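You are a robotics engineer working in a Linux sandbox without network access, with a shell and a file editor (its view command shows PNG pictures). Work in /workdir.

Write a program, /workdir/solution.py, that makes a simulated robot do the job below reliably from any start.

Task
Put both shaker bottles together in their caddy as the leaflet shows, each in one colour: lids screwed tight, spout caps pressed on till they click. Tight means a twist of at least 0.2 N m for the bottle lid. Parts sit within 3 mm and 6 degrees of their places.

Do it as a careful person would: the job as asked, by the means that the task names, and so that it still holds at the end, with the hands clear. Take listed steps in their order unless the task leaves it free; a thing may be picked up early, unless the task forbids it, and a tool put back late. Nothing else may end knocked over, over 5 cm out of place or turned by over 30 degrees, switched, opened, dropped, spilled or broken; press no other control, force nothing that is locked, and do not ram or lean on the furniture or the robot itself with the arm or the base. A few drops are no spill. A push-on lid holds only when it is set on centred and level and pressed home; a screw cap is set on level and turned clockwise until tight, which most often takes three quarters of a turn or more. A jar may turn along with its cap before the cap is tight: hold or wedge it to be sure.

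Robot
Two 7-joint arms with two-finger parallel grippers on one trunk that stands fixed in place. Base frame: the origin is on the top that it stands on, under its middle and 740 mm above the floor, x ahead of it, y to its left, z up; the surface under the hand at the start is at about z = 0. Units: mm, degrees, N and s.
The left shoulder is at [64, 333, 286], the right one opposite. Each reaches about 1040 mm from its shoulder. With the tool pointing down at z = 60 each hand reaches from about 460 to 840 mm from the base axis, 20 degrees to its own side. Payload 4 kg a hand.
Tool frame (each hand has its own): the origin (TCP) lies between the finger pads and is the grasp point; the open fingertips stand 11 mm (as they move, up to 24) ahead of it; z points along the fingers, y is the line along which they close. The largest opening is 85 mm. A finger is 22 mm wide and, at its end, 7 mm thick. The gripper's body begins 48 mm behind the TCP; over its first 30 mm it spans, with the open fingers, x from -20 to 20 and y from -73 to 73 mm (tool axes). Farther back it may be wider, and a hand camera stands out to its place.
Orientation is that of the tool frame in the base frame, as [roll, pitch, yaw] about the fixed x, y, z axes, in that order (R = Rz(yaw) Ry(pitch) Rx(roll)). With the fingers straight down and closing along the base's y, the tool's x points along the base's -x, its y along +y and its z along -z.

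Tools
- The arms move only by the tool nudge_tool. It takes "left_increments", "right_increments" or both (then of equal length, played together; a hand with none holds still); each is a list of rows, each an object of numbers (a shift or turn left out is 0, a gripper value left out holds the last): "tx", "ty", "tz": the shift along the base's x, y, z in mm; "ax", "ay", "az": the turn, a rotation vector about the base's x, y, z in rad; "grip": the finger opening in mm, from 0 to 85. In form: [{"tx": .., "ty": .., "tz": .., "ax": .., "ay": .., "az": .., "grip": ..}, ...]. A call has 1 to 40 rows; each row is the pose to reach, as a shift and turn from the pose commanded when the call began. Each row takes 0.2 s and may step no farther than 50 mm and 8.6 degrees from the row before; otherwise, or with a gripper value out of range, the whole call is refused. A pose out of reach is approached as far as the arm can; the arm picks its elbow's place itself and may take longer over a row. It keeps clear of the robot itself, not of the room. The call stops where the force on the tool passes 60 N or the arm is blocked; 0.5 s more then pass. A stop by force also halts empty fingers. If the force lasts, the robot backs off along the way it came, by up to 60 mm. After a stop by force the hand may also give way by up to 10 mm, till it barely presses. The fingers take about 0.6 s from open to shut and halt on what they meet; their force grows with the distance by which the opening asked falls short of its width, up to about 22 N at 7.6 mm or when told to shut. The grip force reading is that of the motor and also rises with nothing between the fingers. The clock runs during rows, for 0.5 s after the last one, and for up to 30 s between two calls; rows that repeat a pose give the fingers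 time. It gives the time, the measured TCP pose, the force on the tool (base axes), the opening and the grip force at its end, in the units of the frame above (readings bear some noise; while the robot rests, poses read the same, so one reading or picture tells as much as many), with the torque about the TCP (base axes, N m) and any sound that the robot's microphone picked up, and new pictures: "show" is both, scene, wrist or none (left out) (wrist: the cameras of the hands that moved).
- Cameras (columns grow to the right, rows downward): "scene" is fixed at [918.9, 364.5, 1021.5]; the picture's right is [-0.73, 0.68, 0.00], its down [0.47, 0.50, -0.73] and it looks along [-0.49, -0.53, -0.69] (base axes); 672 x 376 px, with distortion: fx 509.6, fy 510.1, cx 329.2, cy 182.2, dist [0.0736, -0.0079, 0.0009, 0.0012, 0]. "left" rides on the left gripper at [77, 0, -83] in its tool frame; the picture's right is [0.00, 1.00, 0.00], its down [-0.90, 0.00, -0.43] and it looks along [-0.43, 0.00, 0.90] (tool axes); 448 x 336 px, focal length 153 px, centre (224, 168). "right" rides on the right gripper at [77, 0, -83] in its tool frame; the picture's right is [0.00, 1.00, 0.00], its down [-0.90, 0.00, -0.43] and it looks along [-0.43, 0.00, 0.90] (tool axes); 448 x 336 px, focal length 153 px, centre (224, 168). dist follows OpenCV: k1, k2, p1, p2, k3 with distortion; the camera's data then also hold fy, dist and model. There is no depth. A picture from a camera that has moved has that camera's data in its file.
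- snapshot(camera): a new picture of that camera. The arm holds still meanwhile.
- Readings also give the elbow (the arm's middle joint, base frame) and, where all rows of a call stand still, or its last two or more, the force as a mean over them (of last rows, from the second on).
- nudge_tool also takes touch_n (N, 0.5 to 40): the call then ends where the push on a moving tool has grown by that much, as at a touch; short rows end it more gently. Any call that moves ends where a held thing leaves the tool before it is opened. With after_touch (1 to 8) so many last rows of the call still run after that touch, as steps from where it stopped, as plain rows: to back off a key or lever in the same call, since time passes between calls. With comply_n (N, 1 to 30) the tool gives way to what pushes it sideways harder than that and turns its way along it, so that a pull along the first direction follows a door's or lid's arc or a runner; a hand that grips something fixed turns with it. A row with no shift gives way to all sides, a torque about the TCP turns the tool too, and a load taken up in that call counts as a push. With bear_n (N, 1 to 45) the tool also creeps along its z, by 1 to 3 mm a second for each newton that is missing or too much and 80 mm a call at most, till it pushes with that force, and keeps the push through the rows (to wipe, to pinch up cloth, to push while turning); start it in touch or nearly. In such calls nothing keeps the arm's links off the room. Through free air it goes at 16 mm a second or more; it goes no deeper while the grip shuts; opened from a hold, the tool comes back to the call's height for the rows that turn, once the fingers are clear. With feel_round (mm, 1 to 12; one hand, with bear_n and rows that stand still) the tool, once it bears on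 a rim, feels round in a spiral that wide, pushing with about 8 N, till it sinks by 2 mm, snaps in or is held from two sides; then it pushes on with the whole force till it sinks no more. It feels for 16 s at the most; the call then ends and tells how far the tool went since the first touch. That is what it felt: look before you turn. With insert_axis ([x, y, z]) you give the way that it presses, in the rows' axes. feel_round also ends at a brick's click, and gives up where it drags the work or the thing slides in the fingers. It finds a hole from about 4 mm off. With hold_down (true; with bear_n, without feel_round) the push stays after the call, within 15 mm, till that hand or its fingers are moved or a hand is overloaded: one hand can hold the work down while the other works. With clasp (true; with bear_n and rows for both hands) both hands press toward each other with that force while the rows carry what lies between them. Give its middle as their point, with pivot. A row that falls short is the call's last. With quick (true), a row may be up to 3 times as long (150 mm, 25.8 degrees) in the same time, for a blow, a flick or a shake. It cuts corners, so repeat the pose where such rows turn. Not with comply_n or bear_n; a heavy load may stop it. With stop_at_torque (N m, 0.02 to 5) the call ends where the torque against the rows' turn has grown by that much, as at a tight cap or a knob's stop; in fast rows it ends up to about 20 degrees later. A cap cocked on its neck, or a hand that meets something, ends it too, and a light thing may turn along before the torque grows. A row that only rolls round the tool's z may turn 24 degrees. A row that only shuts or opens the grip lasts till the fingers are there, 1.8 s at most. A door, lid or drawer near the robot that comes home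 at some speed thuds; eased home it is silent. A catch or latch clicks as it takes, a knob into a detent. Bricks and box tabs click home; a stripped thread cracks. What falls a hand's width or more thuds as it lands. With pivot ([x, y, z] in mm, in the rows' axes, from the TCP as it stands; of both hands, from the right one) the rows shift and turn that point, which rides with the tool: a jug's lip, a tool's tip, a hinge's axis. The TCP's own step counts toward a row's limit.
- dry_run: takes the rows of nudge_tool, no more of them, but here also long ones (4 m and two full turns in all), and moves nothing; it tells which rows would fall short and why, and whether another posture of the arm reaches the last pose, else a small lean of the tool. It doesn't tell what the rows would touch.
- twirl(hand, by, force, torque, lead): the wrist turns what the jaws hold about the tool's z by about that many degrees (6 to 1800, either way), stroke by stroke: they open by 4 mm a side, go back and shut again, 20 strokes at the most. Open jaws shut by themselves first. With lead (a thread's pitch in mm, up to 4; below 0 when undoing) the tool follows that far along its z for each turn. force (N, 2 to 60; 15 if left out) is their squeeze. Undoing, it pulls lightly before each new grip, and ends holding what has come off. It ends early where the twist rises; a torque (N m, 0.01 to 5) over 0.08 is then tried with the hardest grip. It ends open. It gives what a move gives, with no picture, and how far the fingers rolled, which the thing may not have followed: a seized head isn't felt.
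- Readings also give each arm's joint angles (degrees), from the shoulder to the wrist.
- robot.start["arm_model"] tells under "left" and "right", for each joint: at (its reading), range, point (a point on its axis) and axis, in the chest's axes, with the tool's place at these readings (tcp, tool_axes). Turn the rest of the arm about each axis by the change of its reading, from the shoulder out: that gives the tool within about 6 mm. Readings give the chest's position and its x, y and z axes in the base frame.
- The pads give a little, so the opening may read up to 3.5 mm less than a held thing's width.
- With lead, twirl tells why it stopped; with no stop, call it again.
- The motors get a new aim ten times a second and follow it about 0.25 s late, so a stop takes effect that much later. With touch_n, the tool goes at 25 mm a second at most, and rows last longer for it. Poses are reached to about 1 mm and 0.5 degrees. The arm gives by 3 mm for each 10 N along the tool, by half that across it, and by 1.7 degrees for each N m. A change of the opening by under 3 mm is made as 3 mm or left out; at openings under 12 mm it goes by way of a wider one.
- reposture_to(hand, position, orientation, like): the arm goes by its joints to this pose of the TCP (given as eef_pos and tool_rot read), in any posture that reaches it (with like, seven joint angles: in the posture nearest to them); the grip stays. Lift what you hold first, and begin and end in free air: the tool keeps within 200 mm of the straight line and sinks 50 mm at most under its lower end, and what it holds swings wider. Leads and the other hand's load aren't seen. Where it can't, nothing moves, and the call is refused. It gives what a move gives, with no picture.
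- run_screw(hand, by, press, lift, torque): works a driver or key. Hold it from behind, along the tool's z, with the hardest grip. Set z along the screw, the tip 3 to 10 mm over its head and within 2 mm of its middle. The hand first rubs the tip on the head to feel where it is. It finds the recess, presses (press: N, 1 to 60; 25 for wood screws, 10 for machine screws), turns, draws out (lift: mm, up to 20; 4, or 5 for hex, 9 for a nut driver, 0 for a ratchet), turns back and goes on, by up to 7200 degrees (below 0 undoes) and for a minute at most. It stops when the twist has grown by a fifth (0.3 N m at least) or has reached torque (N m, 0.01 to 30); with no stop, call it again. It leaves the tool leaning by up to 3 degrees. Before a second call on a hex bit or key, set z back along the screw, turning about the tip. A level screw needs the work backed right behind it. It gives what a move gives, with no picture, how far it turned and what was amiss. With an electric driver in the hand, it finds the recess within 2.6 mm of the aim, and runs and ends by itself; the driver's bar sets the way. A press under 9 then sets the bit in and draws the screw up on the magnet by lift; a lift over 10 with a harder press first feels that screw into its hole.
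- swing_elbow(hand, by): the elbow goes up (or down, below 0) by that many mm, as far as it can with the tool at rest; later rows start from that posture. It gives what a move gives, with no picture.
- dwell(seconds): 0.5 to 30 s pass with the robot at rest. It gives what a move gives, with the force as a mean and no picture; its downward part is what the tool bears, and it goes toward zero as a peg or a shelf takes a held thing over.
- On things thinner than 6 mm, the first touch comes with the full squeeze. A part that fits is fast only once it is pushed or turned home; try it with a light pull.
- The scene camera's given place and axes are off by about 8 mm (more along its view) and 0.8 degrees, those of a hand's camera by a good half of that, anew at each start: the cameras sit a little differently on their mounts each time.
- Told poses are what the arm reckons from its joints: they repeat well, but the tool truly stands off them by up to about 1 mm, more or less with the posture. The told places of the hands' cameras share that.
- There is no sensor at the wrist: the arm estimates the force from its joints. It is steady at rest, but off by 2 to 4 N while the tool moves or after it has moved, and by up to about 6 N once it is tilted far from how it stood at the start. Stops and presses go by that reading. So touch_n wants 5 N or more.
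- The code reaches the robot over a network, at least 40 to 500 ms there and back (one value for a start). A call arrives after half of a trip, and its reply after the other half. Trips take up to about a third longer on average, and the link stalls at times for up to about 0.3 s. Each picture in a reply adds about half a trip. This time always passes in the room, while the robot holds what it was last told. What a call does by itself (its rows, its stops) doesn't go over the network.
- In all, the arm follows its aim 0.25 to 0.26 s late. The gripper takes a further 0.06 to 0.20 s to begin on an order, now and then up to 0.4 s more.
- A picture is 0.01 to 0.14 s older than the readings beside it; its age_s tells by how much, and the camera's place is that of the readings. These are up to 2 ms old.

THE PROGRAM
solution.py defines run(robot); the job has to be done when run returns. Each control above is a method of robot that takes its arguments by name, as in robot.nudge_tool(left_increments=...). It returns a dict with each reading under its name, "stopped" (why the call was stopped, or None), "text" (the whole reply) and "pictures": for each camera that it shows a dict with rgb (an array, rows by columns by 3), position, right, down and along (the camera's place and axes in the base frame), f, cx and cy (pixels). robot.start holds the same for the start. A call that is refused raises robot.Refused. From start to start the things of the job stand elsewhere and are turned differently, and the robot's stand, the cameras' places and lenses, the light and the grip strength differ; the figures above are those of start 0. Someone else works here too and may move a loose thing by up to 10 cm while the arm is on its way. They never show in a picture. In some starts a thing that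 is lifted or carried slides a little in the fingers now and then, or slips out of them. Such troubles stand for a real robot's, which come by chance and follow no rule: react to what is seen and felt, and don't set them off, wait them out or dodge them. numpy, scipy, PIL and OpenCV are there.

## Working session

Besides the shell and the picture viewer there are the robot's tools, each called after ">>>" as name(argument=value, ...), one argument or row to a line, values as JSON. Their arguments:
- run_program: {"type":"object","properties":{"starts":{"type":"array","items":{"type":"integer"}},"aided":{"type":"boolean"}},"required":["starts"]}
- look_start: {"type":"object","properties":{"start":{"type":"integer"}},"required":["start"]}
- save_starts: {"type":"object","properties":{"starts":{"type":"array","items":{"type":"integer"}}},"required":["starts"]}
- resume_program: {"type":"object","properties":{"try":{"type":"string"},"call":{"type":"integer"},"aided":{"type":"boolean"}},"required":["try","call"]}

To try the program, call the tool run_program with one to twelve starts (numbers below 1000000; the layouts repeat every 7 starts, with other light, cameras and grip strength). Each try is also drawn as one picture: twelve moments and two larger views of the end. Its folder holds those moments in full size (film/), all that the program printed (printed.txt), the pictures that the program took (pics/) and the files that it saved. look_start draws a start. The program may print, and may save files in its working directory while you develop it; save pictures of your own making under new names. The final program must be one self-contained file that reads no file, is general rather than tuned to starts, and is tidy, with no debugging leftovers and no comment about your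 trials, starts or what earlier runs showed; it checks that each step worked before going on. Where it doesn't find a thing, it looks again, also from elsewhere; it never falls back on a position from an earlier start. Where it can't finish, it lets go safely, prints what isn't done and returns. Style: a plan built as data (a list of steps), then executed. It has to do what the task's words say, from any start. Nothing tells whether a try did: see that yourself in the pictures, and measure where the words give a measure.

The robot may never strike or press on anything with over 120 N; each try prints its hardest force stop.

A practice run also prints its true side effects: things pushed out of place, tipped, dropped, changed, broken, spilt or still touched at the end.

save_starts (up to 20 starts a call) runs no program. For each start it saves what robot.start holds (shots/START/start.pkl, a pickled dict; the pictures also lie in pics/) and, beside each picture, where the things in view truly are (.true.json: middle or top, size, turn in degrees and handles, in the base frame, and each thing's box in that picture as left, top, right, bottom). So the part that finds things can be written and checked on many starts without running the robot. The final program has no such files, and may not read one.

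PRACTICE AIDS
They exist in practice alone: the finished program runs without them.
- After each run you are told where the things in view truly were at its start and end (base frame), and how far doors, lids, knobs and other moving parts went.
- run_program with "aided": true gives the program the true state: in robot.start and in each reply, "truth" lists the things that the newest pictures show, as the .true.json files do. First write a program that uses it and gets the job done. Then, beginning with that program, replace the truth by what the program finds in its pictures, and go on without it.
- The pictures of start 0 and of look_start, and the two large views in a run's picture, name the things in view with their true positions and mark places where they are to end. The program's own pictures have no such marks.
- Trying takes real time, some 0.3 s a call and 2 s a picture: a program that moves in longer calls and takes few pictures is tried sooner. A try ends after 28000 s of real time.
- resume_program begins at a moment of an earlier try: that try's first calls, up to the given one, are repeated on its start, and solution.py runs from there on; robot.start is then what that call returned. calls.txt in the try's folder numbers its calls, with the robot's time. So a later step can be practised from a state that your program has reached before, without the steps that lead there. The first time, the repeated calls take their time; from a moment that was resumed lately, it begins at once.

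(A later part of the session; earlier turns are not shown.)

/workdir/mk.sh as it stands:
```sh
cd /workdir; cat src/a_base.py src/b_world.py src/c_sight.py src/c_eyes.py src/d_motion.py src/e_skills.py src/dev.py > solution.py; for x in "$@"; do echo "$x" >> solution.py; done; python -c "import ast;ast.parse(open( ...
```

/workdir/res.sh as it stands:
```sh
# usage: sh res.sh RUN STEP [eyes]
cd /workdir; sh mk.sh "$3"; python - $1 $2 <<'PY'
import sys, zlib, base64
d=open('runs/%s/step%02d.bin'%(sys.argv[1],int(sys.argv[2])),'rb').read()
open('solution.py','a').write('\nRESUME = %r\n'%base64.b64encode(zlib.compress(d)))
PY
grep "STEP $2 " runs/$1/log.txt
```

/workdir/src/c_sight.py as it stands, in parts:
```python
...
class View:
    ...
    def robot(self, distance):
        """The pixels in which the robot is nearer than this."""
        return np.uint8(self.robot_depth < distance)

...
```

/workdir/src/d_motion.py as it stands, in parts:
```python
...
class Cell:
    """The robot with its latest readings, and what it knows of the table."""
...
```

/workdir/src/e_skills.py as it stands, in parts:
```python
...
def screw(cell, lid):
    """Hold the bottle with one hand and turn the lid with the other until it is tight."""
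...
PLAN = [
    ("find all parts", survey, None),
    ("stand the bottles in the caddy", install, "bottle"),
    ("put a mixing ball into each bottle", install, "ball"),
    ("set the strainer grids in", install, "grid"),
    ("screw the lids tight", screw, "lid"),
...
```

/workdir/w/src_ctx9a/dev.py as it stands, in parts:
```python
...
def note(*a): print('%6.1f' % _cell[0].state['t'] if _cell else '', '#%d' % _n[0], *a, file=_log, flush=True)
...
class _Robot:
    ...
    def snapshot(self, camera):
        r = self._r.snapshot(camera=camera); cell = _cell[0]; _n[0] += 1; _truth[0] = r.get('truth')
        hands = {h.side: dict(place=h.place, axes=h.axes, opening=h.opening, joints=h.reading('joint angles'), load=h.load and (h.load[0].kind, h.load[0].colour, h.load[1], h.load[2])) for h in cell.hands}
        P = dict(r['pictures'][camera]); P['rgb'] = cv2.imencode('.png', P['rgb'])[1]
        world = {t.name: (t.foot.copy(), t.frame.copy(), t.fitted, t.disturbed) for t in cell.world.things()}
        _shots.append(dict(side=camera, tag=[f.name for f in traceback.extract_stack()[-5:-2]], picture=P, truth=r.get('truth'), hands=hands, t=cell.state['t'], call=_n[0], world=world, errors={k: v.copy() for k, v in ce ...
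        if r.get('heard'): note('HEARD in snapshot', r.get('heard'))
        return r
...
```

```bash
cd /workdir && ls runs | tail -20; ls runs/034_start100; grep -n "STEP\|TROUBLE" runs/034_start100/log.txt; awk '/STEP 8 /{f=1} f{print; n++} n>70{exit}' runs/034_start100/log.txt | cut -c1-260
```

```text
032_start84
032_start85
032_start86
032_start87
032_start88
032_start89
033_start100
033_start101
033_start102
033_start103
033_start104
033_start105
033_start106
033_start107
033_start108
033_start109
033_start110
033_start111
034_start100
034_start101
calls.txt
film
film.png
log.txt
pics
printed.txt
shots.pkl
solution.py
step00.bin
step01.bin
step02.bin
step03.bin
step04.bin
step05.bin
step06.bin
step07.bin
step08.bin
1:   0.0 #0 STEP 0 survey
66: 119.8 #56 STEP 1 install yellow bottle
101: 174.4 #84 STEP 2 install teal bottle
135: 215.1 #111 STEP 3 install ball for the yellow bottle
175: 267.5 #144 STEP 4 install ball for the teal bottle
209: 306.8 #171 STEP 5 install yellow grid
245: 347.7 #200 STEP 6 install teal grid
280: 385.5 #228 STEP 7 screw yellow lid
475: 611.5 #383 STEP 8 screw teal lid
523: 679.8 #422 TROUBLE the teal lid is not in its place
527: 686.8 #425 STEP 8 screw teal lid
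540: 707.4 #438 TROUBLE no way to take the teal lid
543: 711.9 #440 STEP 8 screw teal lid
556: 732.6 #453 TROUBLE no way to take the teal lid
559: 737.1 #455 STEP 8 screw teal lid
572: 758.4 #468 TROUBLE no way to take the teal lid
575: 763.2 #470 STEP 8 screw teal lid
588: 783.9 #483 TROUBLE no way to take the teal lid
591: 788.7 #485 STEP 8 screw teal lid
605: 810.8 #499 TROUBLE no way to take the teal lid
 611.5 #383 STEP 8 screw teal lid
 613.0 #384    . nud r 2 [199.4, -436.8, 147.3] [ 67. -78.] F [2.5, -3.0, -1.2] w 82.4 q [-112   64  -35  116  -10   75  147]   
 621.4 #385    . rep r 0 [236.7, -762.4, 141.9] [-75.  15.] F [1.0, -0.4, -0.3] w 82.4 q [-68  41   2  80  -3  74  -4]   
 622.3 #386    . nud r 2 [236.9, -762.6, 116.9] [-75.  15.] F [1.0, -1.4, 0.0] w 82.4 q [-68  43   1  81  -2  71  -5]   
 622.3 #387 look teal lid 0.85 1.0 [-0.8  0.5  0. ]
 622.3 #387 LOOK True teal lid err [ 0.1  0.1 -0.5] tilt 0/0.0 
 624.2 #388    . nud r 6 [236.0, -761.7, 61.7] [-75.  15.] F [1.3, -0.8, 0.4] w 82.4 q [-68  47   2  84  -3  63  -4]   
 624.2 #389 look teal lid 0.91 1.0 [0.1 0.1 0. ]
 624.2 #389 LOOK True teal lid err [ 0.1  0.2 -0.5] tilt 0/0.0 
 625.3 #390    . nud r 2 [234.9, -762.2, 62.1] [-75.  15.] F [1.7, -0.6, -0.3] w 82.4 q [-68  48   1  84  -3  63  -4]   
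 626.2 #391    . nud r 2 [237.0, -762.1, 61.7] [-75.  15.] F [1.8, -0.5, -0.3] w 82.4 q [-68  48   2  84  -3  63  -4]   
 627.2 #392    . nud r 2 [235.9, -761.6, 61.9] [-75.  16.] F [1.8, -0.9, -0.5] w 82.4 q [-68  48   1  84  -3  64  -4]   
 630.1 #393    . nud r 12 [236.0, -761.5, 27.5] [-75.  16.] F [2.3, -1.0, 1.0] w 82.4 q [-68  51   2  84  -3  60  -4] {'touch_n': 6}  
 631.5 #394    . nud r 2 [236.1, -761.5, 27.7] [-75.  15.] F [2.3, -1.0, 1.0] w 59.2 q [-68  51   2  84  -3  60  -4]   
 632.7 #395    . nud r 3 [235.5, -762.0, 52.5] [-75.  15.] F [1.5, -2.1, -0.2] w 59.2 q [-68  49   2  84  -3  63  -4]   
 638.7 #396    . nud r 27 [180.8, -327.7, 214.6] [ 0. 15.] F [1.2, 0.2, 0.5] w 59.2 q [-27  -6 -24 133  -2  68   5]   
 639.6 #397    . nud r 2 [181.9, -328.4, 214.3] [ 0. 15.] F [0.6, 1.0, 0.4] w 59.2 q [-27  -6 -25 133  -2  68   4]   
 639.6 #398 load teal lid [(np.float64(0.76), [-0.5, 0.0, 0.5], np.float64(0.0)), (np.float64(0.78), [-0.8, -0.0, 1.0], np.float64(-0.1)), (np.float64(0.75), [-1.0, 0.0, 0.8], np.float64(-0.2))]
 639.6 #398 look teal bottle 0.51 1.0 [1.7 0.4 0. ]
 639.6 #398 LOOK True teal bottle err [1.  0.6 0. ] tilt 0/0.0 | HELD teal lid err [-0.5 -0.5 -0.3] tilt 0/0.3
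 640.9 #399    . nud r 3 [213.5, -326.7, 214.5] [-0. 16.] F [0.0, -0.7, 0.3] w 59.2 q [-26  -1 -26 129   0  68   0]   
 642.5 #400    . nud r 5 [213.0, -327.7, 157.3] [ 0. 15.] F [1.8, -1.0, -0.3] w 59.2 q [-24   7 -26 136   3  53  -4]   
 643.4 #401    . nud r 2 [214.0, -327.1, 156.7] [-0. 16.] F [1.4, -1.4, -0.5] w 59.2 q [-24   8 -26 136   3  53  -6]   
 644.6 #402    . nud r 2 [213.8, -327.4, 157.6] [ 0. 15.] F [1.8, -1.5, -0.6] w 59.2 q [-24   7 -26 136   3  53  -5]   
 646.5 #403    . nud r 8 [213.8, -327.8, 145.5] [ 0. 15.] F [1.3, -1.1, 1.4] w 59.2 q [-26  10 -30 137   5  50  -7] {'touch_n': 7.0} stopped in row 7 (right hand): the force on the tool changed by as much as was asked; the commanded pose now l 
 647.5 #404    . nud r 4 [213.7, -327.8, 145.5] [ 0. 15.] F [1.2, -0.6, 0.6] w 59.2 q [-26  10 -30 137   5  50  -7] {'touch_n': 7.0} stopped in row 2 (right hand): the force on the tool changed by as much as was asked; the commanded pose now l 
 647.5 #404 lower teal lid [0. 0. 0.] short 1.5
 648.6 #405    . nud r 2 [213.7, -327.8, 145.4] [ 0. 15.] F [1.5, -0.7, -0.1] w 72.0 q [-26  10 -30 137   5  50  -7]   
 650.0 #406    . nud r 4 [213.5, -327.1, 200.1] [ 0. 15.] F [1.4, 0.2, 0.4] w 72.0 q [-29   1 -29 131   0  64   0]   
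 651.1 #407    . nud r 2 [213.6, -327.1, 200.0] [ 0. 15.] F [1.4, 0.3, 0.3] w 85.1 q [-29   1 -29 131   0  64   0]   
 653.2 #408    . rep r 0 [173.9, -326.9, 200.2] [ 0. 15.] F [2.2, -1.3, 0.7] w 85.1 q [  0  -6   0 137   0  64   0]   
 654.2 #409    . nud r 2 [173.2, -327.7, 200.2] [ 0. 15.] F [2.2, -1.0, 0.7] w 85.1 q [  0  -6   0 137   0  64   0]   
 654.2 #410 look teal lid 0.07 0.58 [ 3.9 -8.   0. ]
 654.2 #410 LOOK False teal lid err [  7.  100.6  25.5] tilt 0/0.0 
 657.6 #411    . rep r 0 [191.9, -310.1, 259.8] [-44.   0.] F [0.7, -0.9, -0.6] w 85.1 q [  6 -23  -1 132   0  71 -51]   
 658.6 #412    . nud r 2 [191.9, -310.1, 259.8] [-44.   0.] F [0.5, -0.8, -0.6] w 85.1 q [  6 -23  -1 132   0  71 -51]   
 658.6 #413 look teal lid 0.0 0.71 [ 8.3 -1.1  0. ]
 658.6 #413 LOOK False teal lid err [  7.  100.6  25.5] tilt 0/0.0 
 664.7 #414    . rep r 0 [192.9, -345.1, 259.4] [46. -0.] F [0.8, 0.3, 0.5] w 85.1 q [ -5 -23   1 132   0  70  52]   
 665.6 #415    . nud r 2 [191.9, -345.8, 260.5] [46.  0.] F [1.5, 0.0, 0.4] w 85.1 q [ -6 -23   0 132   1  71  52]   
 665.6 #416 look teal lid 0.0 0.64 [ 5.8 -1.2  0. ]
 665.6 #416 LOOK False teal lid err [  7.  100.6  25.5] tilt 0/0.0 
 671.7 #417    . rep r 0 [191.9, -309.6, 260.0] [-44.  -0.] F [0.6, -1.9, -0.4] w 85.1 q [  6 -23  -1 132   0  71 -51]   
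 672.7 #418    . nud r 2 [192.6, -310.5, 259.9] [-44.  -0.] F [0.5, -1.4, -0.2] w 85.1 q [  6 -23  -1 132   0  71 -51]   
 678.8 #420    . rep r 0 [192.0, -345.3, 259.6] [46. -0.] F [1.0, -0.8, 0.6] w 85.1 q [ -6 -23   1 132   0  71  53]   
 679.8 #421    . nud r 2 [193.1, -345.5, 260.5] [46.  0.] F [0.2, -1.2, 0.8] w 85.1 q [ -6 -22   0 132   0  71  52]   
 679.8 #422 found teal lid 0.68 [ 126.2 -378.3   32.8] [ 0.6  0.4 -0.7]
 679.8 #422 SEARCH True teal lid err [0.7 1.2 0.4] tilt 137/135.1 [ 126.2 -378.3   32.8] [0.6, 0.38, -0.71] True
 679.8 #422 TROUBLE the teal lid is not in its place
 683.3 #423    . rep r 0 [239.2, -513.9, 315.9] [-20.   0.] F [1.6, -0.3, -0.2] w 85.1 q [-43  -6   2 111   0  76  26]   
 685.8 #424    . rep r 0 [92.5, -709.0, 340.4] [-85.   0.] F [1.5, -0.6, 0.8] w 85.1 q [-81  10   5  90  -1  81   1]   
 686.8 #425    . nud r 2 [93.8, -708.6, 340.2] [-85.   0.] F [1.5, -0.7, 0.8] w 85.1 q [-81   9   5  90  -1  81   1]   
 686.8 #425 STEP 8 screw teal lid
 689.9 #426    . rep r 0 [363.5, -541.3, 336.4] [-35.  -0.] F [0.2, -0.8, -0.1] w 85.1 q [-35   8   0  92   0  80   0]   
 692.7 #427    . rep r 0 [407.9, -235.4, 333.5] [15.  0.] F [0.3, -1.3, 0.1] w 85.1 q [15  7  0 94  0 79  0]   
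 695.5 #428    . rep r 0 [206.1, -12.1, 329.7] [65.  0.] F [1.8, -0.9, 0.5] w 85.1 q [61  6 -4 96  1 78 -1]   
 696.5 #429    . nud r 2 [206.0, -11.9, 330.5] [66. -0.] F [1.2, -0.4, 0.5] w 85.1 q [61  6 -4 96  0 78  0]   
 698.8 #431    . rep r 0 [353.9, -140.9, 330.4] [33.  0.] F [-0.1, -0.1, 0.7] w 85.1 q [32  6  0 96  0 78  1]   
 700.9 #432    . rep r 0 [409.6, -328.8, 329.9] [0. 0.] F [0.5, 0.0, 0.7] w 85.1 q [ 1  6  1 96  0 78  1]   
 701.9 #433    . nud r 2 [410.4, -327.8, 329.9] [-0. -0.] F [1.0, -0.4, 0.9] w 85.1 q [ 1  6  1 96  0 78  0]   
 704.2 #435    . rep r 0 [356.3, -517.3, 330.5] [-32.  -0.] F [1.5, 0.0, 0.5] w 85.1 q [-30   6   3  96   0  78   0]   
 706.4 #436    . rep r 0 [209.6, -646.8, 329.9] [-65.   0.] F [1.2, 0.0, 0.8] w 85.1 q [-60   6   6  96  -1  78   1]   
 707.4 #437    . nud r 2 [209.7, -646.7, 329.8] [-65.  -0.] F [1.0, -0.6, 0.7] w 85.1 q [-60   6   6  96   0  78   1]   
 707.4 #438 found teal lid 0.56 [ 126.4 -378.3   33. ] [ 0.6  0.3 -0.7]
 707.4 #438 SEARCH True teal lid err [1.  0.8 0.5] tilt 137/135.7 [ 126.4 -378.3   33. ] [0.6, 0.35, -0.72] True
 707.4 #438 TROUBLE no way to take the teal lid
 711.0 #439    . rep r 0 [93.1, -709.0, 339.6] [-85.  -0.] F [1.7, -0.4, 0.2] w 85.1 q [-84  10   2  90   0  80   1]   
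 711.9 #440    . nud r 2 [92.9, -709.0, 339.7] [-85.  -0.] F [1.4, -0.4, 0.2] w 85.1 q [-84  10   2  90   0  80   1]   
 711.9 #440 STEP 8 screw teal lid
 715.0 #441    . rep r 0 [365.6, -539.8, 336.9] [-34.  -0.] F [0.9, -0.9, 0.9] w 85.1 q [-34   8   1  92   0  80   0]   
 717.9 #442    . rep r 0 [406.2, -229.6, 333.6] [16. -0.] F [0.2, -1.0, 0.0] w 85.1 q [17  7  1 94  0 79  0]   
```

```bash
cd /workdir && grep -h " lower .*lid" runs/02[5-9]_*/log.txt runs/03*/log.txt | awk '{print $NF}' | sort -n | uniq -c; grep " lower .*lid" runs/0[23]*/log.txt | awk '$NF>0.3' | cut -c1-200
```

```text
      1 -4.0
      1 -3.1
      1 -1.8
      1 -1.4
      1 -1.2
      1 -1.1
      2 -1.0
      2 -0.9
      5 -0.8
     14 -0.7
     12 -0.6
      7 -0.5
     13 -0.4
     18 -0.3
      9 -0.2
      6 -0.1
      1 -0.0
      2 0.0
      1 0.1
      1 0.2
      1 1.0
      1 1.5
      1 1.7
      1 2.7
      1 2.9
      1 3.8
      2 4.0
      1 4.3
      1 4.4
      1 4.9
      2 5.2
      1 5.4
runs/022_start23/log.txt: 416.2 #228 lower yellow lid [0. 0. 0.] short 0.5
runs/022_start23/log.txt: 537.0 #293 lower teal lid [0. 0. 0.] short 0.6
runs/025_start32/log.txt:2887.1 #1258 lower yellow lid [0. 0. 0.] short 2.7
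runs/028_start39/log.txt: 873.7 #479 lower teal lid [0. 0. 0.] short 5.4
runs/028_start39/log.txt: 880.6 #485 lower teal lid [1.  0.8 0. ] short 5.2
runs/028_start39/log.txt: 887.7 #491 lower teal lid [-0.2  1.3  0. ] short 4.9
runs/028_start39/log.txt: 893.6 #496 lower teal lid [-1.2  0.5  0. ] short 5.2
runs/028_start39/log.txt: 900.6 #502 lower teal lid [-1.  -0.8  0. ] short 3.8
runs/028_start39/log.txt: 906.5 #507 lower teal lid [ 0.2 -1.3  0. ] short 4.0
runs/028_start39/log.txt: 911.4 #511 lower teal lid [ 1.2 -0.5  0. ] short 4.0
runs/028_start39/log.txt: 918.4 #517 lower teal lid [0.5 2.5 0. ] short 4.4
runs/028_start39/log.txt: 923.2 #521 lower teal lid [-1.9  1.7  0. ] short 4.3
runs/030_start49/log.txt: 391.6 #227 lower yellow lid [0. 0. 0.] short 1.7
runs/032_start89/log.txt: 398.9 #242 lower yellow lid [0. 0. 0.] short 1.0
runs/032_start89/log.txt: 635.8 #391 lower teal lid [0. 0. 0.] short 2.9
runs/034_start100/log.txt: 647.5 #404 lower teal lid [0. 0. 0.] short 1.5
```

```bash
cd /workdir && for x in "030_start49 227" "032_start89 242" "032_start89 391"; do set -- $x; echo "=== $1 $2"; n=$(grep -n "#$2 lower" runs/$1/log.txt | cut -d: -f1); sed -n "$((n-12)),$((n+12))p" runs/$1/log.txt | cut -c1-200; grep "TRUE lid" runs/$1/log.txt | awk -v a=$2 '{k=substr($2,2)+0; if(k>a && c<3){print; c++}}'; done
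```

```text
=== 030_start49 227
 377.7 #218    . nud l 12 [155.3, -54.0, 26.2] [-75.  -0.] F [-0.2, 0.8, 2.7] w 75.3 q [ 76  38   0 116   0  25  -1] {'touch_n': 6}  
 379.6 #219    . nud l 2 [155.2, -53.9, 26.1] [-75.  -0.] F [-0.4, 0.9, 2.6] w 51.6 q [ 76  38   0 117   0  25  -1]   
 380.9 #220    . nud l 3 [155.3, -54.7, 51.7] [-75.  -0.] F [-0.8, 1.3, -2.0] w 51.6 q [ 75  34   0 116   0  30  -1]   
 384.3 #221    . nud l 13 [191.5, -229.7, 193.1] [-75.  -0.] F [-0.4, 1.2, -0.3] w 51.6 q [76 41 -1 68  0 71 -2]   
 385.3 #222    . nud l 2 [192.3, -230.8, 192.9] [-75.  -0.] F [-0.2, 1.1, 0.1] w 51.6 q [76 41 -1 67  0 71 -2]   
 385.3 #223 load yellow lid [(np.float64(0.62), [-0.6, 0.7, 0.7], np.float64(-0.1)), (np.float64(0.76), [-1.7, 0.5, 2.5], np.float64(-0.5)), (np.float64(0.77), [-1.8, 0.5, 2.3], np.float64(-0.5))]
 385.3 #223 look yellow bottle 0.58 1.0 [ 0.6 -0.5  0. ]
 385.3 #223 LOOK True yellow bottle err [ 1.2 -1.9  0. ] tilt 0/0.0 | HELD yellow lid err [-0.6  0.6 -2. ] tilt 0/0.6
 386.7 #224    . nud l 3 [201.0, -260.8, 193.2] [-75.  -1.] F [0.6, 3.3, 1.6] w 51.6 q [76 45 -1 60  1 74 -2]   
 388.3 #225    . nud l 5 [201.0, -261.1, 136.9] [-75.  -1.] F [-0.3, 2.2, 0.5] w 51.6 q [76 48 -1 65  1 66 -2]   
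 390.3 #226    . nud l 6 [200.9, -262.0, 126.4] [-75.  -1.] F [-0.5, 0.9, 0.5] w 51.6 q [76 49 -1 65  1 65 -2] {'touch_n': 7.0} stopped in row 6 (left hand): the force on the tool changed by as much a
 391.6 #227    . nud l 2 [201.0, -261.8, 126.2] [-75.  -1.] F [0.8, 1.2, 1.6] w 51.6 q [76 49 -1 65  1 65 -2] {'touch_n': 7.0} stopped in row 2 (left hand): the force on the tool changed by as much as
 391.6 #227 lower yellow lid [0. 0. 0.] short 1.7
 392.8 #228    . nud l 2 [201.0, -261.8, 126.2] [-75.  -1.] F [0.8, 1.2, 1.2] w 64.8 q [76 49 -1 65  1 65 -2]   
 394.2 #229    . nud l 4 [200.8, -261.6, 181.7] [-75.  -1.] F [-0.4, 0.9, 0.9] w 64.8 q [76 46 -1 61  1 73 -2]   
 395.6 #230    . nud l 2 [200.8, -261.6, 181.5] [-75.  -1.] F [-0.4, 0.8, 1.0] w 84.8 q [76 46 -1 61  1 73 -2]   
 397.2 #231    . nud l 5 [185.3, -203.8, 181.4] [-75.  -1.] F [-0.1, 0.9, 0.1] w 84.8 q [76 38 -2 77  2 65 -3]   
 398.3 #232    . nud l 2 [185.8, -203.8, 181.0] [-75.  -1.] F [-0.4, -0.1, 0.2] w 84.8 q [75 38 -2 77  2 65 -3]   
 398.3 #233 look yellow lid 0.84 0.74 [ 0.2 -0.8  0. ]
 398.3 #233 LOOK True yellow lid err [-0.6  0.3  1.5] tilt 13/0.0 
 398.3 #233 screw left (np.float64(270.0), np.float64(-78.0)) 30 [ 200.4 -252.9   67.7] turner 330 29
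 406.2 #234    . nud l 2 [185.8, -202.8, 181.3] [-75.  -1.] F [-1.5, -0.6, 1.7] w 72.9 q [75 38 -2 77  2 65 -3]   
 408.9 #235    . nud l 9 [185.4, -203.0, 331.3] [-75.  -1.] F [-0.9, 1.6, -0.4] w 72.9 q [75 33 -3 57  2 89 -3]   
 413.7 #236    . rep l 0 [319.8, -173.5, 266.0] [50. 31.] F [-2.4, 1.9, -0.7] w 72.9 q [ 32  26 -23  94 -24  42 -82]   
 421.8 #237    . rep l 0 [200.5, -252.7, 347.7] [270. -78.] F [-0.1, 1.2, 0.5] w 72.9 q [  22   34  -57  127 -167   39 -160]   
 443.5 #249 TRUE lid 98.5 yaw 90.0 tilt 13
 453.0 #255 TRUE lid 100.5 yaw 52.0 tilt 0
 462.4 #262 TRUE lid 99.5 yaw 13.0 tilt 0
=== 032_start89 242
 386.0 #233    . nud l 4 [207.9, 4.9, 75.9] [-60.  -0.] F [-0.4, -0.5, -1.1] w 52.9 q [ 64  28  -2 122   2  30  -8]   
 389.6 #234    . nud l 15 [194.8, -240.4, 191.9] [-75.   0.] F [0.4, 0.4, -1.4] w 52.9 q [74 43 -5 64  4 73 -4]   
 390.5 #235    . nud l 2 [197.0, -240.0, 193.3] [-75.  -1.] F [0.1, -0.5, -0.1] w 52.9 q [74 43 -5 65  3 72 -4]   
 390.5 #236 load yellow lid [(np.float64(0.8), [-0.4, 0.2, 0.6], np.float64(-0.1)), (np.float64(0.81), [-0.8, 0.1, 1.1], np.float64(-0.7)), (np.float64(0.8), [-0.9, 0.1, 0.8], np.float64(-0.7))]
 390.5 #236 look yellow bottle 0.76 1.0 [-0.1 -0.8  0. ]
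 390.5 #236 LOOK True yellow bottle err [-0.5 -1.   0. ] tilt 0/0.0 | HELD yellow lid err [-0.3  0.2 -1.3] tilt 1/0.4
 391.8 #237    . nud l 3 [203.1, -270.8, 192.8] [-75.   0.] F [0.5, 0.6, -0.7] w 52.9 q [74 48 -5 54  4 78 -4]   
 393.4 #238    . nud l 5 [203.8, -269.7, 135.9] [-75.  -0.] F [-0.1, -0.7, -0.4] w 52.9 q [74 50 -5 61  4 69 -4]   
 394.4 #239    . nud l 2 [203.6, -269.7, 134.4] [-75.  -0.] F [-0.4, 0.1, -0.5] w 52.9 q [74 50 -5 61  4 69 -4]   
 395.3 #240    . nud l 2 [203.9, -270.3, 134.6] [-75.  -0.] F [0.1, -0.3, -1.5] w 52.9 q [74 50 -5 61  4 69 -4]   
 397.5 #241    . nud l 8 [203.8, -271.2, 123.2] [-75.  -0.] F [0.5, -1.4, 0.9] w 52.9 q [74 51 -5 61  4 68 -4] {'touch_n': 7.0} stopped in row 8 (left hand): the force on the tool changed by as much a
 398.9 #242    . nud l 4 [204.1, -271.1, 123.1] [-75.  -1.] F [0.2, -0.3, 0.6] w 52.9 q [74 51 -5 62  4 67 -4] {'touch_n': 7.0} stopped in row 4 (left hand): the force on the tool changed by as much a
 398.9 #242 lower yellow lid [0. 0. 0.] short 1.0
 400.0 #243    . nud l 2 [204.0, -271.1, 123.0] [-75.  -1.] F [0.3, -0.5, 0.0] w 65.1 q [74 51 -5 62  4 67 -4]   
 401.4 #244    . nud l 4 [203.6, -270.3, 178.0] [-75.  -0.] F [0.2, -0.4, 0.0] w 65.1 q [74 48 -5 57  4 75 -3]   
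 402.7 #245    . nud l 2 [203.6, -270.3, 177.9] [-75.  -0.] F [0.2, -0.4, 0.0] w 85.1 q [74 48 -5 57  4 75 -3]   
 404.3 #246    . nud l 5 [188.7, -212.3, 177.6] [-75.  -0.] F [0.1, -1.1, -0.9] w 85.1 q [73 40 -6 74  4 66 -4]   
 405.2 #247    . nud l 2 [188.6, -212.5, 177.9] [-75.  -0.] F [0.4, -0.4, -1.1] w 85.1 q [73 40 -6 74  4 66 -4]   
 405.2 #248 look yellow lid 0.96 0.72 [-0.5 -0.1  0. ]
 405.2 #248 LOOK True yellow lid err [ 0.  -0.1 -0.5] tilt 0/0.0 
 405.2 #248 screw left (np.float64(-80.00000000000003), np.float64(-85.0)) 60 [ 201.6 -262.2   66.7] turner 340 22
 414.0 #249    . nud l 2 [188.7, -212.5, 177.8] [-75.   0.] F [-0.1, -0.4, -0.8] w 73.1 q [73 40 -6 73  4 67 -4]   
 416.4 #250    . nud l 8 [188.7, -212.2, 303.0] [-75.   0.] F [-0.4, 1.3, -0.8] w 73.1 q [73 36 -7 57  4 87 -4]   
 420.8 #251    . nud l 19 [140.4, -184.9, 304.9] [ 13. 104.] F [6.8, 0.6, 1.6] w 73.1 q [ 39  72 -31  65 -57 107 -24]   
 424.8 #252    . nud l 17 [201.7, -277.7, 387.3] [-12. 173.] F [6.6, 1.7, -0.2] w 73.1 q [  32   83  -52   97 -103   88  -72]   
 449.0 #266 TRUE lid 100.5 yaw 68.0 tilt 0
 457.4 #272 TRUE lid 99.5 yaw 28.0 tilt 0
 465.8 #278 TRUE lid 99.5 yaw -12.0 tilt 0
=== 032_start89 391
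 620.6 #382    . nud r 2 [208.8, 95.8, 26.2] [75.  8.] F [0.3, -1.5, -0.3] w 58.0 q [70 46 -1 96  2 46  2]   
 621.9 #383    . nud r 3 [208.8, 96.2, 51.3] [75.  8.] F [0.7, 0.1, 0.6] w 58.0 q [70 43 -1 96  2 49  2]   
 628.2 #384    . nud r 29 [196.5, -360.8, 212.8] [-15.   8.] F [1.7, -0.2, -1.1] w 58.0 q [ 22 -13  29 136   6  63 -12]   
 629.2 #385    . nud r 2 [198.1, -361.2, 213.8] [-15.   8.] F [0.6, -0.5, -1.6] w 58.0 q [ 22 -13  29 136   5  63 -12]   
 629.2 #386 load teal lid [(np.float64(0.68), [0.9, -0.1, -0.3], np.float64(-0.1)), (np.float64(0.74), [1.2, -0.2, -1.3], np.float64(-0.7)), (np.float64(0.73), [1.1, -0.2, -1.9], np.float64(-0.7))]
 629.2 #386 look teal bottle 0.67 1.0 [ 0.9 -0.4  0. ]
 629.2 #386 LOOK True teal bottle err [ 0.9 -0.6  0. ] tilt 0/0.0 | HELD teal lid err [-1.3  0.1 -2.8] tilt 1/0.1
 630.5 #387    . nud r 3 [226.2, -369.0, 213.5] [-15.   8.] F [-1.1, 0.3, -0.5] w 58.0 q [ 22  -8  32 132   4  62  -7]   
 632.0 #388    . nud r 5 [226.4, -368.5, 155.6] [-15.   8.] F [0.1, -0.5, 0.2] w 58.0 q [ 20   1  34 140  -1  47   0]   
 633.0 #389    . nud r 2 [226.1, -368.6, 155.2] [-15.   8.] F [-0.3, -0.5, 0.4] w 58.0 q [ 19   2  35 140  -1  47   1]   
 634.7 #390    . nud r 8 [226.7, -369.0, 145.1] [-15.   8.] F [0.4, -0.7, 2.0] w 58.0 q [ 19   4  35 141  -3  44   3] {'touch_n': 7.0} stopped in row 6 (right hand): the force on the tool changed by a
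 635.8 #391    . nud r 5 [226.2, -368.7, 145.0] [-15.   8.] F [0.8, -1.6, 1.0] w 58.0 q [ 19   4  35 141  -3  44   3] {'touch_n': 7.0} stopped in row 2 (right hand): the force on the tool changed by a
 635.8 #391 lower teal lid [0. 0. 0.] short 2.9
 636.9 #392    . nud r 2 [226.2, -368.7, 145.0] [-15.   8.] F [1.4, -1.2, 0.2] w 72.5 q [ 19   4  35 141  -3  44   3]   
 638.3 #393    . nud r 4 [225.9, -369.2, 200.1] [-15.   8.] F [0.3, -0.4, 0.5] w 72.5 q [ 20  -6  32 134   3  59  -5]   
 639.4 #394    . nud r 2 [226.0, -369.3, 200.0] [-15.   8.] F [0.4, -0.5, 0.5] w 85.1 q [ 20  -6  32 134   3  59  -5]   
 641.7 #395    . rep r 0 [168.3, -353.9, 250.1] [-15.   8.] F [1.8, 0.1, -1.7] w 85.1 q [-13 -18   1 132   0  74  -1]   
 643.1 #396    . nud r 4 [168.1, -353.6, 200.1] [-15.   8.] F [-0.6, -1.4, 0.1] w 85.1 q [-13 -13   0 140   0  61  -2]   
 643.1 #397 look teal lid 0.93 0.71 [0.2 0.  0. ]
 643.1 #397 LOOK True teal lid err [ 0.1  0.5 -0.5] tilt 0/0.0 
 643.1 #397 screw right (np.float64(90.0), np.float64(-78.0)) -30 [ 226.1 -376.3   79.7] turner 270 -15
 647.7 #398    . nud r 2 [168.2, -353.6, 200.2] [-15.   8.] F [-0.6, -1.5, 0.0] w 79.1 q [-13 -13   0 140   0  61  -2]   
 649.1 #399    . nud r 4 [167.5, -353.7, 250.2] [-15.   8.] F [-0.7, -1.3, -1.0] w 79.1 q [-13 -18   0 133   0  74  -2]   
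 653.5 #400    . rep r 0 [180.0, -349.6, 218.8] [35.  4.] F [0.6, -0.8, -0.3] w 79.1 q [-50  16 -17 125  -8  80  72]   
 657.9 #401    . rep r 0 [226.2, -375.8, 235.0] [ 90. -78.] F [-2.2, 1.0, -2.5] w 79.1 q [-92  51 -40 118 -16  85 145]   
 677.0 #413 TRUE lid 120.5 yaw 3.0 tilt 0
 685.7 #419 TRUE lid 119.5 yaw -37.0 tilt 0
 693.7 #425 TRUE lid 119.5 yaw -78.0 tilt 0
```

```bash
cd /workdir && cat w/y1.py; cat w/mont.py; cat st.sh; ls w | head -100
```

```text
import re,glob,numpy as np,sys
rows={}
for d in sorted(glob.glob('/workdir/runs/03[012]_*')):
    L=open(d+'/log.txt').read().split('\n'); yaw=None; seen=set(); step=None
    for i,l in enumerate(L):
        if ' STEP ' in l: step=l
        m=re.search(r' \. (nud|rep) (\w) \d+ \[.*?\] \[\s*(-?[\d.]+)\s+(-?[\d.]+)\s*\]',l)
        if m: yaw=float(m[3]); tilt=float(m[4]); side=m[2]
        m=re.search(r'LOOK True (.*?) err \[(.*?)\].*HELD (.*?) err \[(.*?)\]',l)
        if m and (step,m[3]) not in seen:
            seen.add((step,m[3]))
            a=np.array(m[2].split(),float); b=np.array(m[4].split(),float)
            nxt=next((x for x in L[i:] if ' lower ' in x),'')
            sh=float(nxt.split()[-1]) if nxt else 99
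            c,s=np.cos(np.radians(yaw)),np.sin(np.radians(yaw))
            R=np.array([[c,s],[-s,c]])
            rows.setdefault(m[3],[]).append((d[-11:],side,yaw,tilt,*(R@a[:2]),*(R@b[:2]),b[2],sh))
for k,v in rows.items():
    A=np.array([r[2:] for r in v])
    print(k,len(v),'target',A[:,2:4].mean(0).round(2),A[:,2:4].std(0).round(2),'held',A[:,4:7].mean(0).round(2),A[:,4:7].std(0).round(2),'rel',(A[:,2:4]-A[:,4:6]).mean(0).round(2),(A[:,2:4]-A[:,4:6]).std(0).round(2),'miss',(A[:,-1]>3.5).sum())
    if 'grid' in k:
        for r in v: print('   ',r[0],r[1],np.round(r[2:],1).tolist(), 'rel', np.round(np.array(r[4:6])-r[6:8],1))
import sys,cv2,numpy as np,glob
run=sys.argv[1]; ims=[]
for n in sys.argv[2:]:
    f=glob.glob('/workdir/runs/%s/pics/%03d_*.png'%(run,int(n)))[0]; im=cv2.resize(cv2.imread(f),None,fx=1.4,fy=1.4,interpolation=cv2.INTER_CUBIC)
    cv2.putText(im,n,(5,20),0,.7,(0,0,255),2); ims.append(im)
while len(ims)%3: ims.append(0*ims[0])
cv2.imwrite('mont_%s.png'%run,np.vstack([np.hstack(ims[i:i+3]) for i in range(0,len(ims),3)]))
# summary of runs: sh st.sh 024
for d in /workdir/runs/$1_*; do echo "== $d: $(tail -1 $d/log.txt)"; grep -h "TROUBLE\|doubt\|crack\|LOOK False\|NOT DONE\|Traceback\|HEARD\|left the tool" $d/log.txt | cut -c1-200; grep " lower " $d/log.txt | grep -v "\[0. 0. 0.\]" | cut -c1-150; sed -n '/STEP 1 /,$p' $d/log.txt | grep " found "; done
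a.png
b.png
b2.pkl
base.pkl
cal.pkl
ck.py
ds.py
e1.py
e10.py
e11.py
e2.py
e3.py
e4.py
e5.py
e6.py
e7.py
e8.py
e9.py
fake.py
final_026.py
final_033.py
final_before.py
geo.py
h1.py
h2.py
ik1.py
kin0.py
lib0.py
lib1.py
log.txt
m.py
m2.py
model.py
mont.py
mont_033_start100.png
mont_033_start101.png
o1.txt
o2.txt
p1.py
p2.py
p3.py
pe.py
q1.py
q10.py
q11.py
q12.py
q2.py
q3.py
q4.py
q5.py
q6.py
q7.py
q8.py
q9.py
r1.py
r2.py
r3.py
r4.pkl
r4.py
r5.py
r6.py
r7.py
r8.py
ref.pkl
ref2.pkl
rooms.png
s1.py
scenes.png
scenes2.png
src_ctx2
src_ctx4a
src_ctx5a
src_ctx6a
src_ctx7a
src_ctx8a
src_ctx9a
surv.pkl
t.py
u1.py
u10.py
u2.py
u3.py
u4.py
u5.py
u6.py
u7.py
u8.py
u9.py
v1.py
v2.png
v2.py
v3.py
v4.png
v4.py
v5.py
v6.py
v7.py
wrists.png
x1.py
x2.py
```

```bash
cd /workdir && cat > w/watch.py <<'EOF'
_lg = Cell.call
def _watched(self, name, **k):
    s = _lg(self, name, **k)
    if WATCH[0] <= _n[0]:
        r = self.robot._r.snapshot(camera='right')
        for t in r.get('truth') or []:
            if 'size' in t and np.linalg.norm(np.array(t['centre'])[:2] - [209, -327]) < 50 and t['name'] != 'bottle caddy':
                note('      T', t['name'], t['centre'], t['tilt'], t['yaw'])
        note('      torque', self.state['right_wrist_torque'], self.state['right_grasp_force'])
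    if _n[0] >= WATCH[1]: raise KeyError('end')
    return s
Cell.call = _watched
WATCH = (397, 408)
EOF
sh res.sh 034_start100 8 "$(cat w/watch.py)"
```

```text
 611.5 #383 STEP 8 screw teal lid
 686.8 #425 STEP 8 screw teal lid
 711.9 #440 STEP 8 screw teal lid
 737.1 #455 STEP 8 screw teal lid
 763.2 #470 STEP 8 screw teal lid
 788.7 #485 STEP 8 screw teal lid
```

>>> resume_program(
  try="034_start100",
  call=383,
  aided=true,
)

```text
start 100: the program ran to its end; ended at 647 s after 37 calls; force stops 0; side effects: shaker bottle is still touched; picture: runs/035_start100/film.png
truly, at the start (base frame, mm): bottle caddy middle [205.0, -378.0, 17.0], turned -94.0 degrees; shaker bottle middle [229.0, -118.0, 62.0], turned -90.0 degrees; mixing ball middle [119.0, -118.0, 18.0], turned -90.0 degrees; strainer grid middle [161.0, -660.0, 17.0], turned -96.0 degrees; shaker bottle middle [229.0, -28.0, 52.0], turned -90.0 degrees; mixing ball middle [119.0, -28.0, 18.0], turned -90.0 degrees; strainer grid middle [151.0, -750.0, 17.0], turned -96.0 degrees; bottle lid middle [235.0, -759.0, 22.0], turned -96.0 degrees; spout cap middle [76.0, -741.0, 12.0], turned -96.0 degrees; bottle lid middle [245.0, -670.0, 22.0], turned -96.0 degrees; spout cap middle [86.0, -652.0, 12.0], turned -96.0 degrees; shaker leaflet middle [479.0, -355.0, 133.0], turned -85.0 degrees; bottle tray middle [179.0, -73.0, 8.0], turned -90.0 degrees; napkin middle [351.0, 257.0, 18.0], its own corners [[315.0, 211.0, 1.0], [266.0, 279.0, 15.0], [380.0, 358.0, 1.0], [467.0, 147.0, 1.0]], 32% lying open
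truly, at the end (base frame, mm): bottle caddy middle [205.0, -378.0, 17.0], turned -93.0 degrees; shaker bottle middle [209.0, -328.0, 68.0], turned -104.0 degrees; strainer grid middle [208.0, -328.0, 125.0], turned -22.0 degrees; shaker bottle middle [203.0, -428.0, 58.0], turned 168.0 degrees; mixing ball middle [204.0, -433.0, 29.0], turned 82.0 degrees; strainer grid middle [203.0, -428.0, 105.0], turned -62.0 degrees; bottle lid middle [235.0, -759.0, 22.0], turned -96.0 degrees; spout cap middle [76.0, -741.0, 12.0], turned -96.0 degrees; bottle lid middle [203.0, -428.0, 112.0], turned 103.0 degrees; spout cap middle [86.0, -652.0, 12.0], turned -96.0 degrees; shaker leaflet middle [479.0, -355.0, 133.0], turned -85.0 degrees; bottle lid tray middle [166.0, -706.0, 8.0], turned -96.0 degrees; bottle tray middle [179.0, -73.0, 8.0], turned -90.0 degrees
Traceback (most recent call last):
  File "solution.py", line 1753, in run
    if carry_out(cell, skill, kind):
       ~~~~~~~~~^^^^^^^^^^^^^^^^^^^
  File "solution.py", line 1637, in carry_out
    skill(cell, *pending[0])
    ~~~~~^^^^^^^^^^^^^^^^^^^
  File "solution.py", line 1556, in screw
    tight = turn_tight(cell, holder, lid, yaw, tilt)
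  File "solution.py", line 1526, in turn_tight
    turner.move(*sweep[0], within=0.8)
    ~~~~~~~~~~~^^^^^^^^^^^^^^^^^^^^^^^
  File "solution.py", line 1098, in move
    stopped = self.play(poses + poses[-1:], grip)
  File "solution.py", line 1073, in play
    stopped = self.cell.call("nudge_tool", **{f"{self.side}_increments": rows}, **options)
  File "solution.py", line 1769, in _watched
    if _n[0] >= WATCH[1]: raise KeyError('end')
                          ^^^^^^^^^^^^^^^^^^^^^
KeyError: 'end'
```

```bash
cd /workdir && cat >> w/watch.py <<'EOF'
PLAN[4] = (PLAN[4][0], lambda cell, lid: lid.colour == 'teal' and screw(cell, lid), 'lid')
EOF
sh res.sh 034_start100 8 "$(cat w/watch.py)" | head -1
```

```text
 611.5 #383 STEP 8 screw teal lid
```

>>> resume_program(
  try="034_start100",
  call=383,
  aided=true,
)

```text
start 100: the program ran to its end; ended at 662 s after 38 calls; force stops 0; side effects: none; picture: runs/036_start100/film.png
truly, at the start (base frame, mm): bottle caddy middle [205.0, -378.0, 17.0], turned -94.0 degrees; shaker bottle middle [229.0, -118.0, 62.0], turned -90.0 degrees; mixing ball middle [119.0, -118.0, 18.0], turned -90.0 degrees; strainer grid middle [161.0, -660.0, 17.0], turned -96.0 degrees; shaker bottle middle [229.0, -28.0, 52.0], turned -90.0 degrees; mixing ball middle [119.0, -28.0, 18.0], turned -90.0 degrees; strainer grid middle [151.0, -750.0, 17.0], turned -96.0 degrees; bottle lid middle [235.0, -759.0, 22.0], turned -96.0 degrees; spout cap middle [76.0, -741.0, 12.0], turned -96.0 degrees; bottle lid middle [245.0, -670.0, 22.0], turned -96.0 degrees; spout cap middle [86.0, -652.0, 12.0], turned -96.0 degrees; shaker leaflet middle [479.0, -355.0, 133.0], turned -85.0 degrees; bottle tray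 middle [179.0, -73.0, 8.0], turned -90.0 degrees; napkin middle [351.0, 257.0, 18.0], its own corners [[315.0, 211.0, 1.0], [266.0, 279.0, 15.0], [380.0, 358.0, 1.0], [467.0, 147.0, 1.0]], 32% lying open
truly, at the end (base frame, mm): bottle caddy middle [206.0, -378.0, 17.0], turned -94.0 degrees; shaker bottle middle [209.0, -328.0, 68.0], turned -107.0 degrees; shaker bottle middle [203.0, -428.0, 58.0], turned 170.0 degrees; mixing ball middle [209.0, -433.0, 29.0], turned 54.0 degrees; bottle lid middle [197.0, -336.0, 137.0], turned -32.0 degrees; spout cap middle [76.0, -741.0, 12.0], turned -96.0 degrees; bottle lid middle [203.0, -428.0, 112.0], turned 104.0 degrees; spout cap middle [86.0, -652.0, 12.0], turned -96.0 degrees; shaker leaflet middle [479.0, -355.0, 133.0], turned -85.0 degrees; napkin middle [351.0, 257.0, 18.0], its own corners [[315.0, 211.0, 1.0], [266.0, 279.0, 15.0], [380.0, 358.0, 1.0], [467.0, 147.0, 1.0]], 32% lying open; bottle lid tray middle [166.0, -706.0, 8.0], turned -96.0 degrees
Traceback (most recent call last):
  File "solution.py", line 1753, in run
    if carry_out(cell, skill, kind):
       ~~~~~~~~~^^^^^^^^^^^^^^^^^^^
  File "solution.py", line 1637, in carry_out
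    skill(cell, *pending[0])
    ~~~~~^^^^^^^^^^^^^^^^^^^
  File "solution.py", line 1773, in <lambda>
    PLAN[4] = (PLAN[4][0], lambda cell, lid: lid.colour == 'teal' and screw(cell, lid), 'lid')
                                                                      ~~~~~^^^^^^^^^^^
  File "solution.py", line 1544, in screw
    cell.use(holder).grip(bottle.width + 22)
    ~~~~~~~~^^^^^^^^
  File "solution.py", line 1221, in use
    self.other(hand).park()
    ~~~~~~~~~~~~~~~~~~~~~^^
  File "solution.py", line 1185, in park
    self.travel(self.cell.rest(self))
    ~~~~~~~~~~~^^^^^^^^^^^^^^^^^^^^^^
  File "solution.py", line 1157, in travel
    self.follow(stops)
    ~~~~~~~~~~~^^^^^^^
  File "solution.py", line 1719, in _dropping
    _follow(self, stops)
    ~~~~~~~^^^^^^^^^^^^^
  File "solution.py", line 1170, in follow
    stopped = next(filter(None, map(self.reposture, hops)), None)
  File "solution.py", line 1178, in reposture
    return self.cell.call("reposture_to", hand=self.side, position=goal.place.tolist(),
           ~~~~~~~~~~~~~~^^^^^^^^^^^^^^^^^^^^^^^^^^^^^^^^^^^^^^^^^^^^^^^^^^^^^^^^^^^^^^
  File "solution.py", line 1769, in _watched
    if _n[0] >= WATCH[1]: raise KeyError('end')
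                          ^^^^^^^^^^^^^^^^^^^^^
KeyError: 'end'
```

```bash
cd /workdir && cut -c1-220 runs/036_start100/log.txt | tail -75
```

```text
 646.7 #402       T strainer grid [209.0, -328.0, 125.0] 0 -22.0
 646.7 #402       T bottle lid [211.0, -327.0, 139.0] 6 -20.0
 646.7 #402       torque [-0.07, 0.38, 0.04] 43.0
 646.7 #402 lower teal lid [0. 0. 0.] short 1.6
 648.0 #403    . nud r 2 [213.7, -327.7, 145.5] [-0. 15.] F [1.8, -0.3, 0.2] w 72.4 q [-26  10 -29 137   5  50  -7]   
 648.0 #403       T shaker bottle [209.0, -328.0, 68.0] 0 -107.0
 648.0 #403       T strainer grid [207.0, -331.0, 127.0] 37 -25.0
 648.0 #403       T bottle lid [197.0, -336.0, 137.0] 25 -32.0
 648.0 #403       torque [-0.05, 0.39, 0.04] 0.0
 649.4 #404    . nud r 4 [213.8, -327.6, 200.4] [-0. 15.] F [0.3, 0.6, 0.5] w 72.4 q [-28   1 -28 131   0  64  -1]   
 649.4 #404       T shaker bottle [209.0, -328.0, 68.0] 0 -107.0
 649.4 #404       T strainer grid [207.0, -331.0, 127.0] 37 -25.0
 649.4 #404       T bottle lid [197.0, -336.0, 137.0] 25 -32.0
 649.4 #404       torque [-0.1, 0.1, -0.09] 0.0
 650.6 #405    . nud r 2 [213.7, -327.4, 200.2] [-0. 15.] F [0.3, 0.7, 0.4] w 85.1 q [-28   1 -28 131   0  64  -1]   
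 650.6 #405       T shaker bottle [209.0, -328.0, 68.0] 0 -107.0
 650.6 #405       T strainer grid [207.0, -331.0, 127.0] 37 -25.0
 650.6 #405       T bottle lid [197.0, -336.0, 137.0] 25 -32.0
 650.6 #405       torque [-0.11, 0.09, -0.09] 0.0
 652.8 #406    . rep r 0 [173.7, -326.7, 200.1] [-0. 15.] F [2.3, -0.6, 1.1] w 85.1 q [  0  -6  -1 136   0  64  -1]   
 652.8 #406       T shaker bottle [209.0, -328.0, 68.0] 0 -107.0
 652.8 #406       T strainer grid [207.0, -331.0, 127.0] 37 -25.0
 652.8 #406       T bottle lid [197.0, -336.0, 137.0] 25 -32.0
 652.8 #406       torque [0.13, 0.29, -0.1] 0.0
 653.8 #407    . nud r 2 [173.4, -328.2, 200.3] [-0. 15.] F [2.4, -0.6, 0.4] w 85.1 q [ -1  -6  -1 137   0  64   0]   
 653.8 #407       T shaker bottle [209.0, -328.0, 68.0] 0 -107.0
 653.8 #407       T strainer grid [207.0, -331.0, 127.0] 37 -25.0
 653.8 #407       T bottle lid [197.0, -336.0, 137.0] 25 -32.0
 653.8 #407       torque [0.14, 0.37, -0.16] 0.1
 653.8 #408 look teal lid 0.35 0.65 [-4.3 -3.   0. ]
 653.8 #408 LOOK True teal lid err [8.8 5.4 0.5] tilt 25/0.0 
 653.8 #408 screw left (np.float64(270.0), np.float64(-85.0)) 30 [ 205.8 -322.6   78.7] turner 310 22
 661.9 #409    . rep r 0 [250.1, -503.1, 266.3] [-42.   7.] F [1.4, 1.5, 0.0] w 85.1 q [-22   1  22 114   0  72   1]   
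 661.9 #409       T shaker bottle [209.0, -328.0, 68.0] 0 -107.0
 661.9 #409       T strainer grid [207.0, -331.0, 127.0] 37 -25.0
 661.9 #409       T bottle lid [197.0, -336.0, 137.0] 25 -32.0
 661.9 #409       torque [-0.14, 0.33, 0.02] 0.1
 661.9 #409 Traceback (most recent call last):
  File "solution.py", line 1753, in run
    if carry_out(cell, skill, kind):
       ~~~~~~~~~^^^^^^^^^^^^^^^^^^^
  File "solution.py", line 1637, in carry_out
    skill(cell, *pending[0])
    ~~~~~^^^^^^^^^^^^^^^^^^^
  File "solution.py", line 1773, in <lambda>
    PLAN[4] = (PLAN[4][0], lambda cell, lid: lid.colour == 'teal' and screw(cell, lid), 'lid')
                                                                      ~~~~~^^^^^^^^^^^
  File "solution.py", line 1544, in screw
    cell.use(holder).grip(bottle.width + 22)
    ~~~~~~~~^^^^^^^^
  File "solution.py", line 1221, in use
    self.other(hand).park()
    ~~~~~~~~~~~~~~~~~~~~~^^
  File "solution.py", line 1185, in park
    self.travel(self.cell.rest(self))
    ~~~~~~~~~~~^^^^^^^^^^^^^^^^^^^^^^
  File "solution.py", line 1157, in travel
    self.follow(stops)
    ~~~~~~~~~~~^^^^^^^
  File "solution.py", line 1719, in _dropping
    _follow(self, stops)
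    ~~~~~~~^^^^^^^^^^^^^
  File "solution.py", line 1170, in follow
    stopped = next(filter(None, map(self.reposture, hops)), None)
  File "solution.py", line 1178, in reposture
    return self.cell.call("reposture_to", hand=self.side, position=goal.place.tolist(),
           ~~~~~~~~~~~~~~^^^^^^^^^^^^^^^^^^^^^^^^^^^^^^^^^^^^^^^^^^^^^^^^^^^^^^^^^^^^^^
                          orientation=orientation.tolist(), like=goal.joints.tolist())
                          ^^^^^^^^^^^^^^^^^^^^^^^^^^^^^^^^^^^^^^^^^^^^^^^^^^^^^^^^^^^^
  File "solution.py", line 1769, in _watched
    if _n[0] >= WATCH[1]: raise KeyError('end')
                          ^^^^^^^^^^^^^^^^^^^^^
KeyError: 'end'

 661.9 #409 real time 61 cpu 7
```

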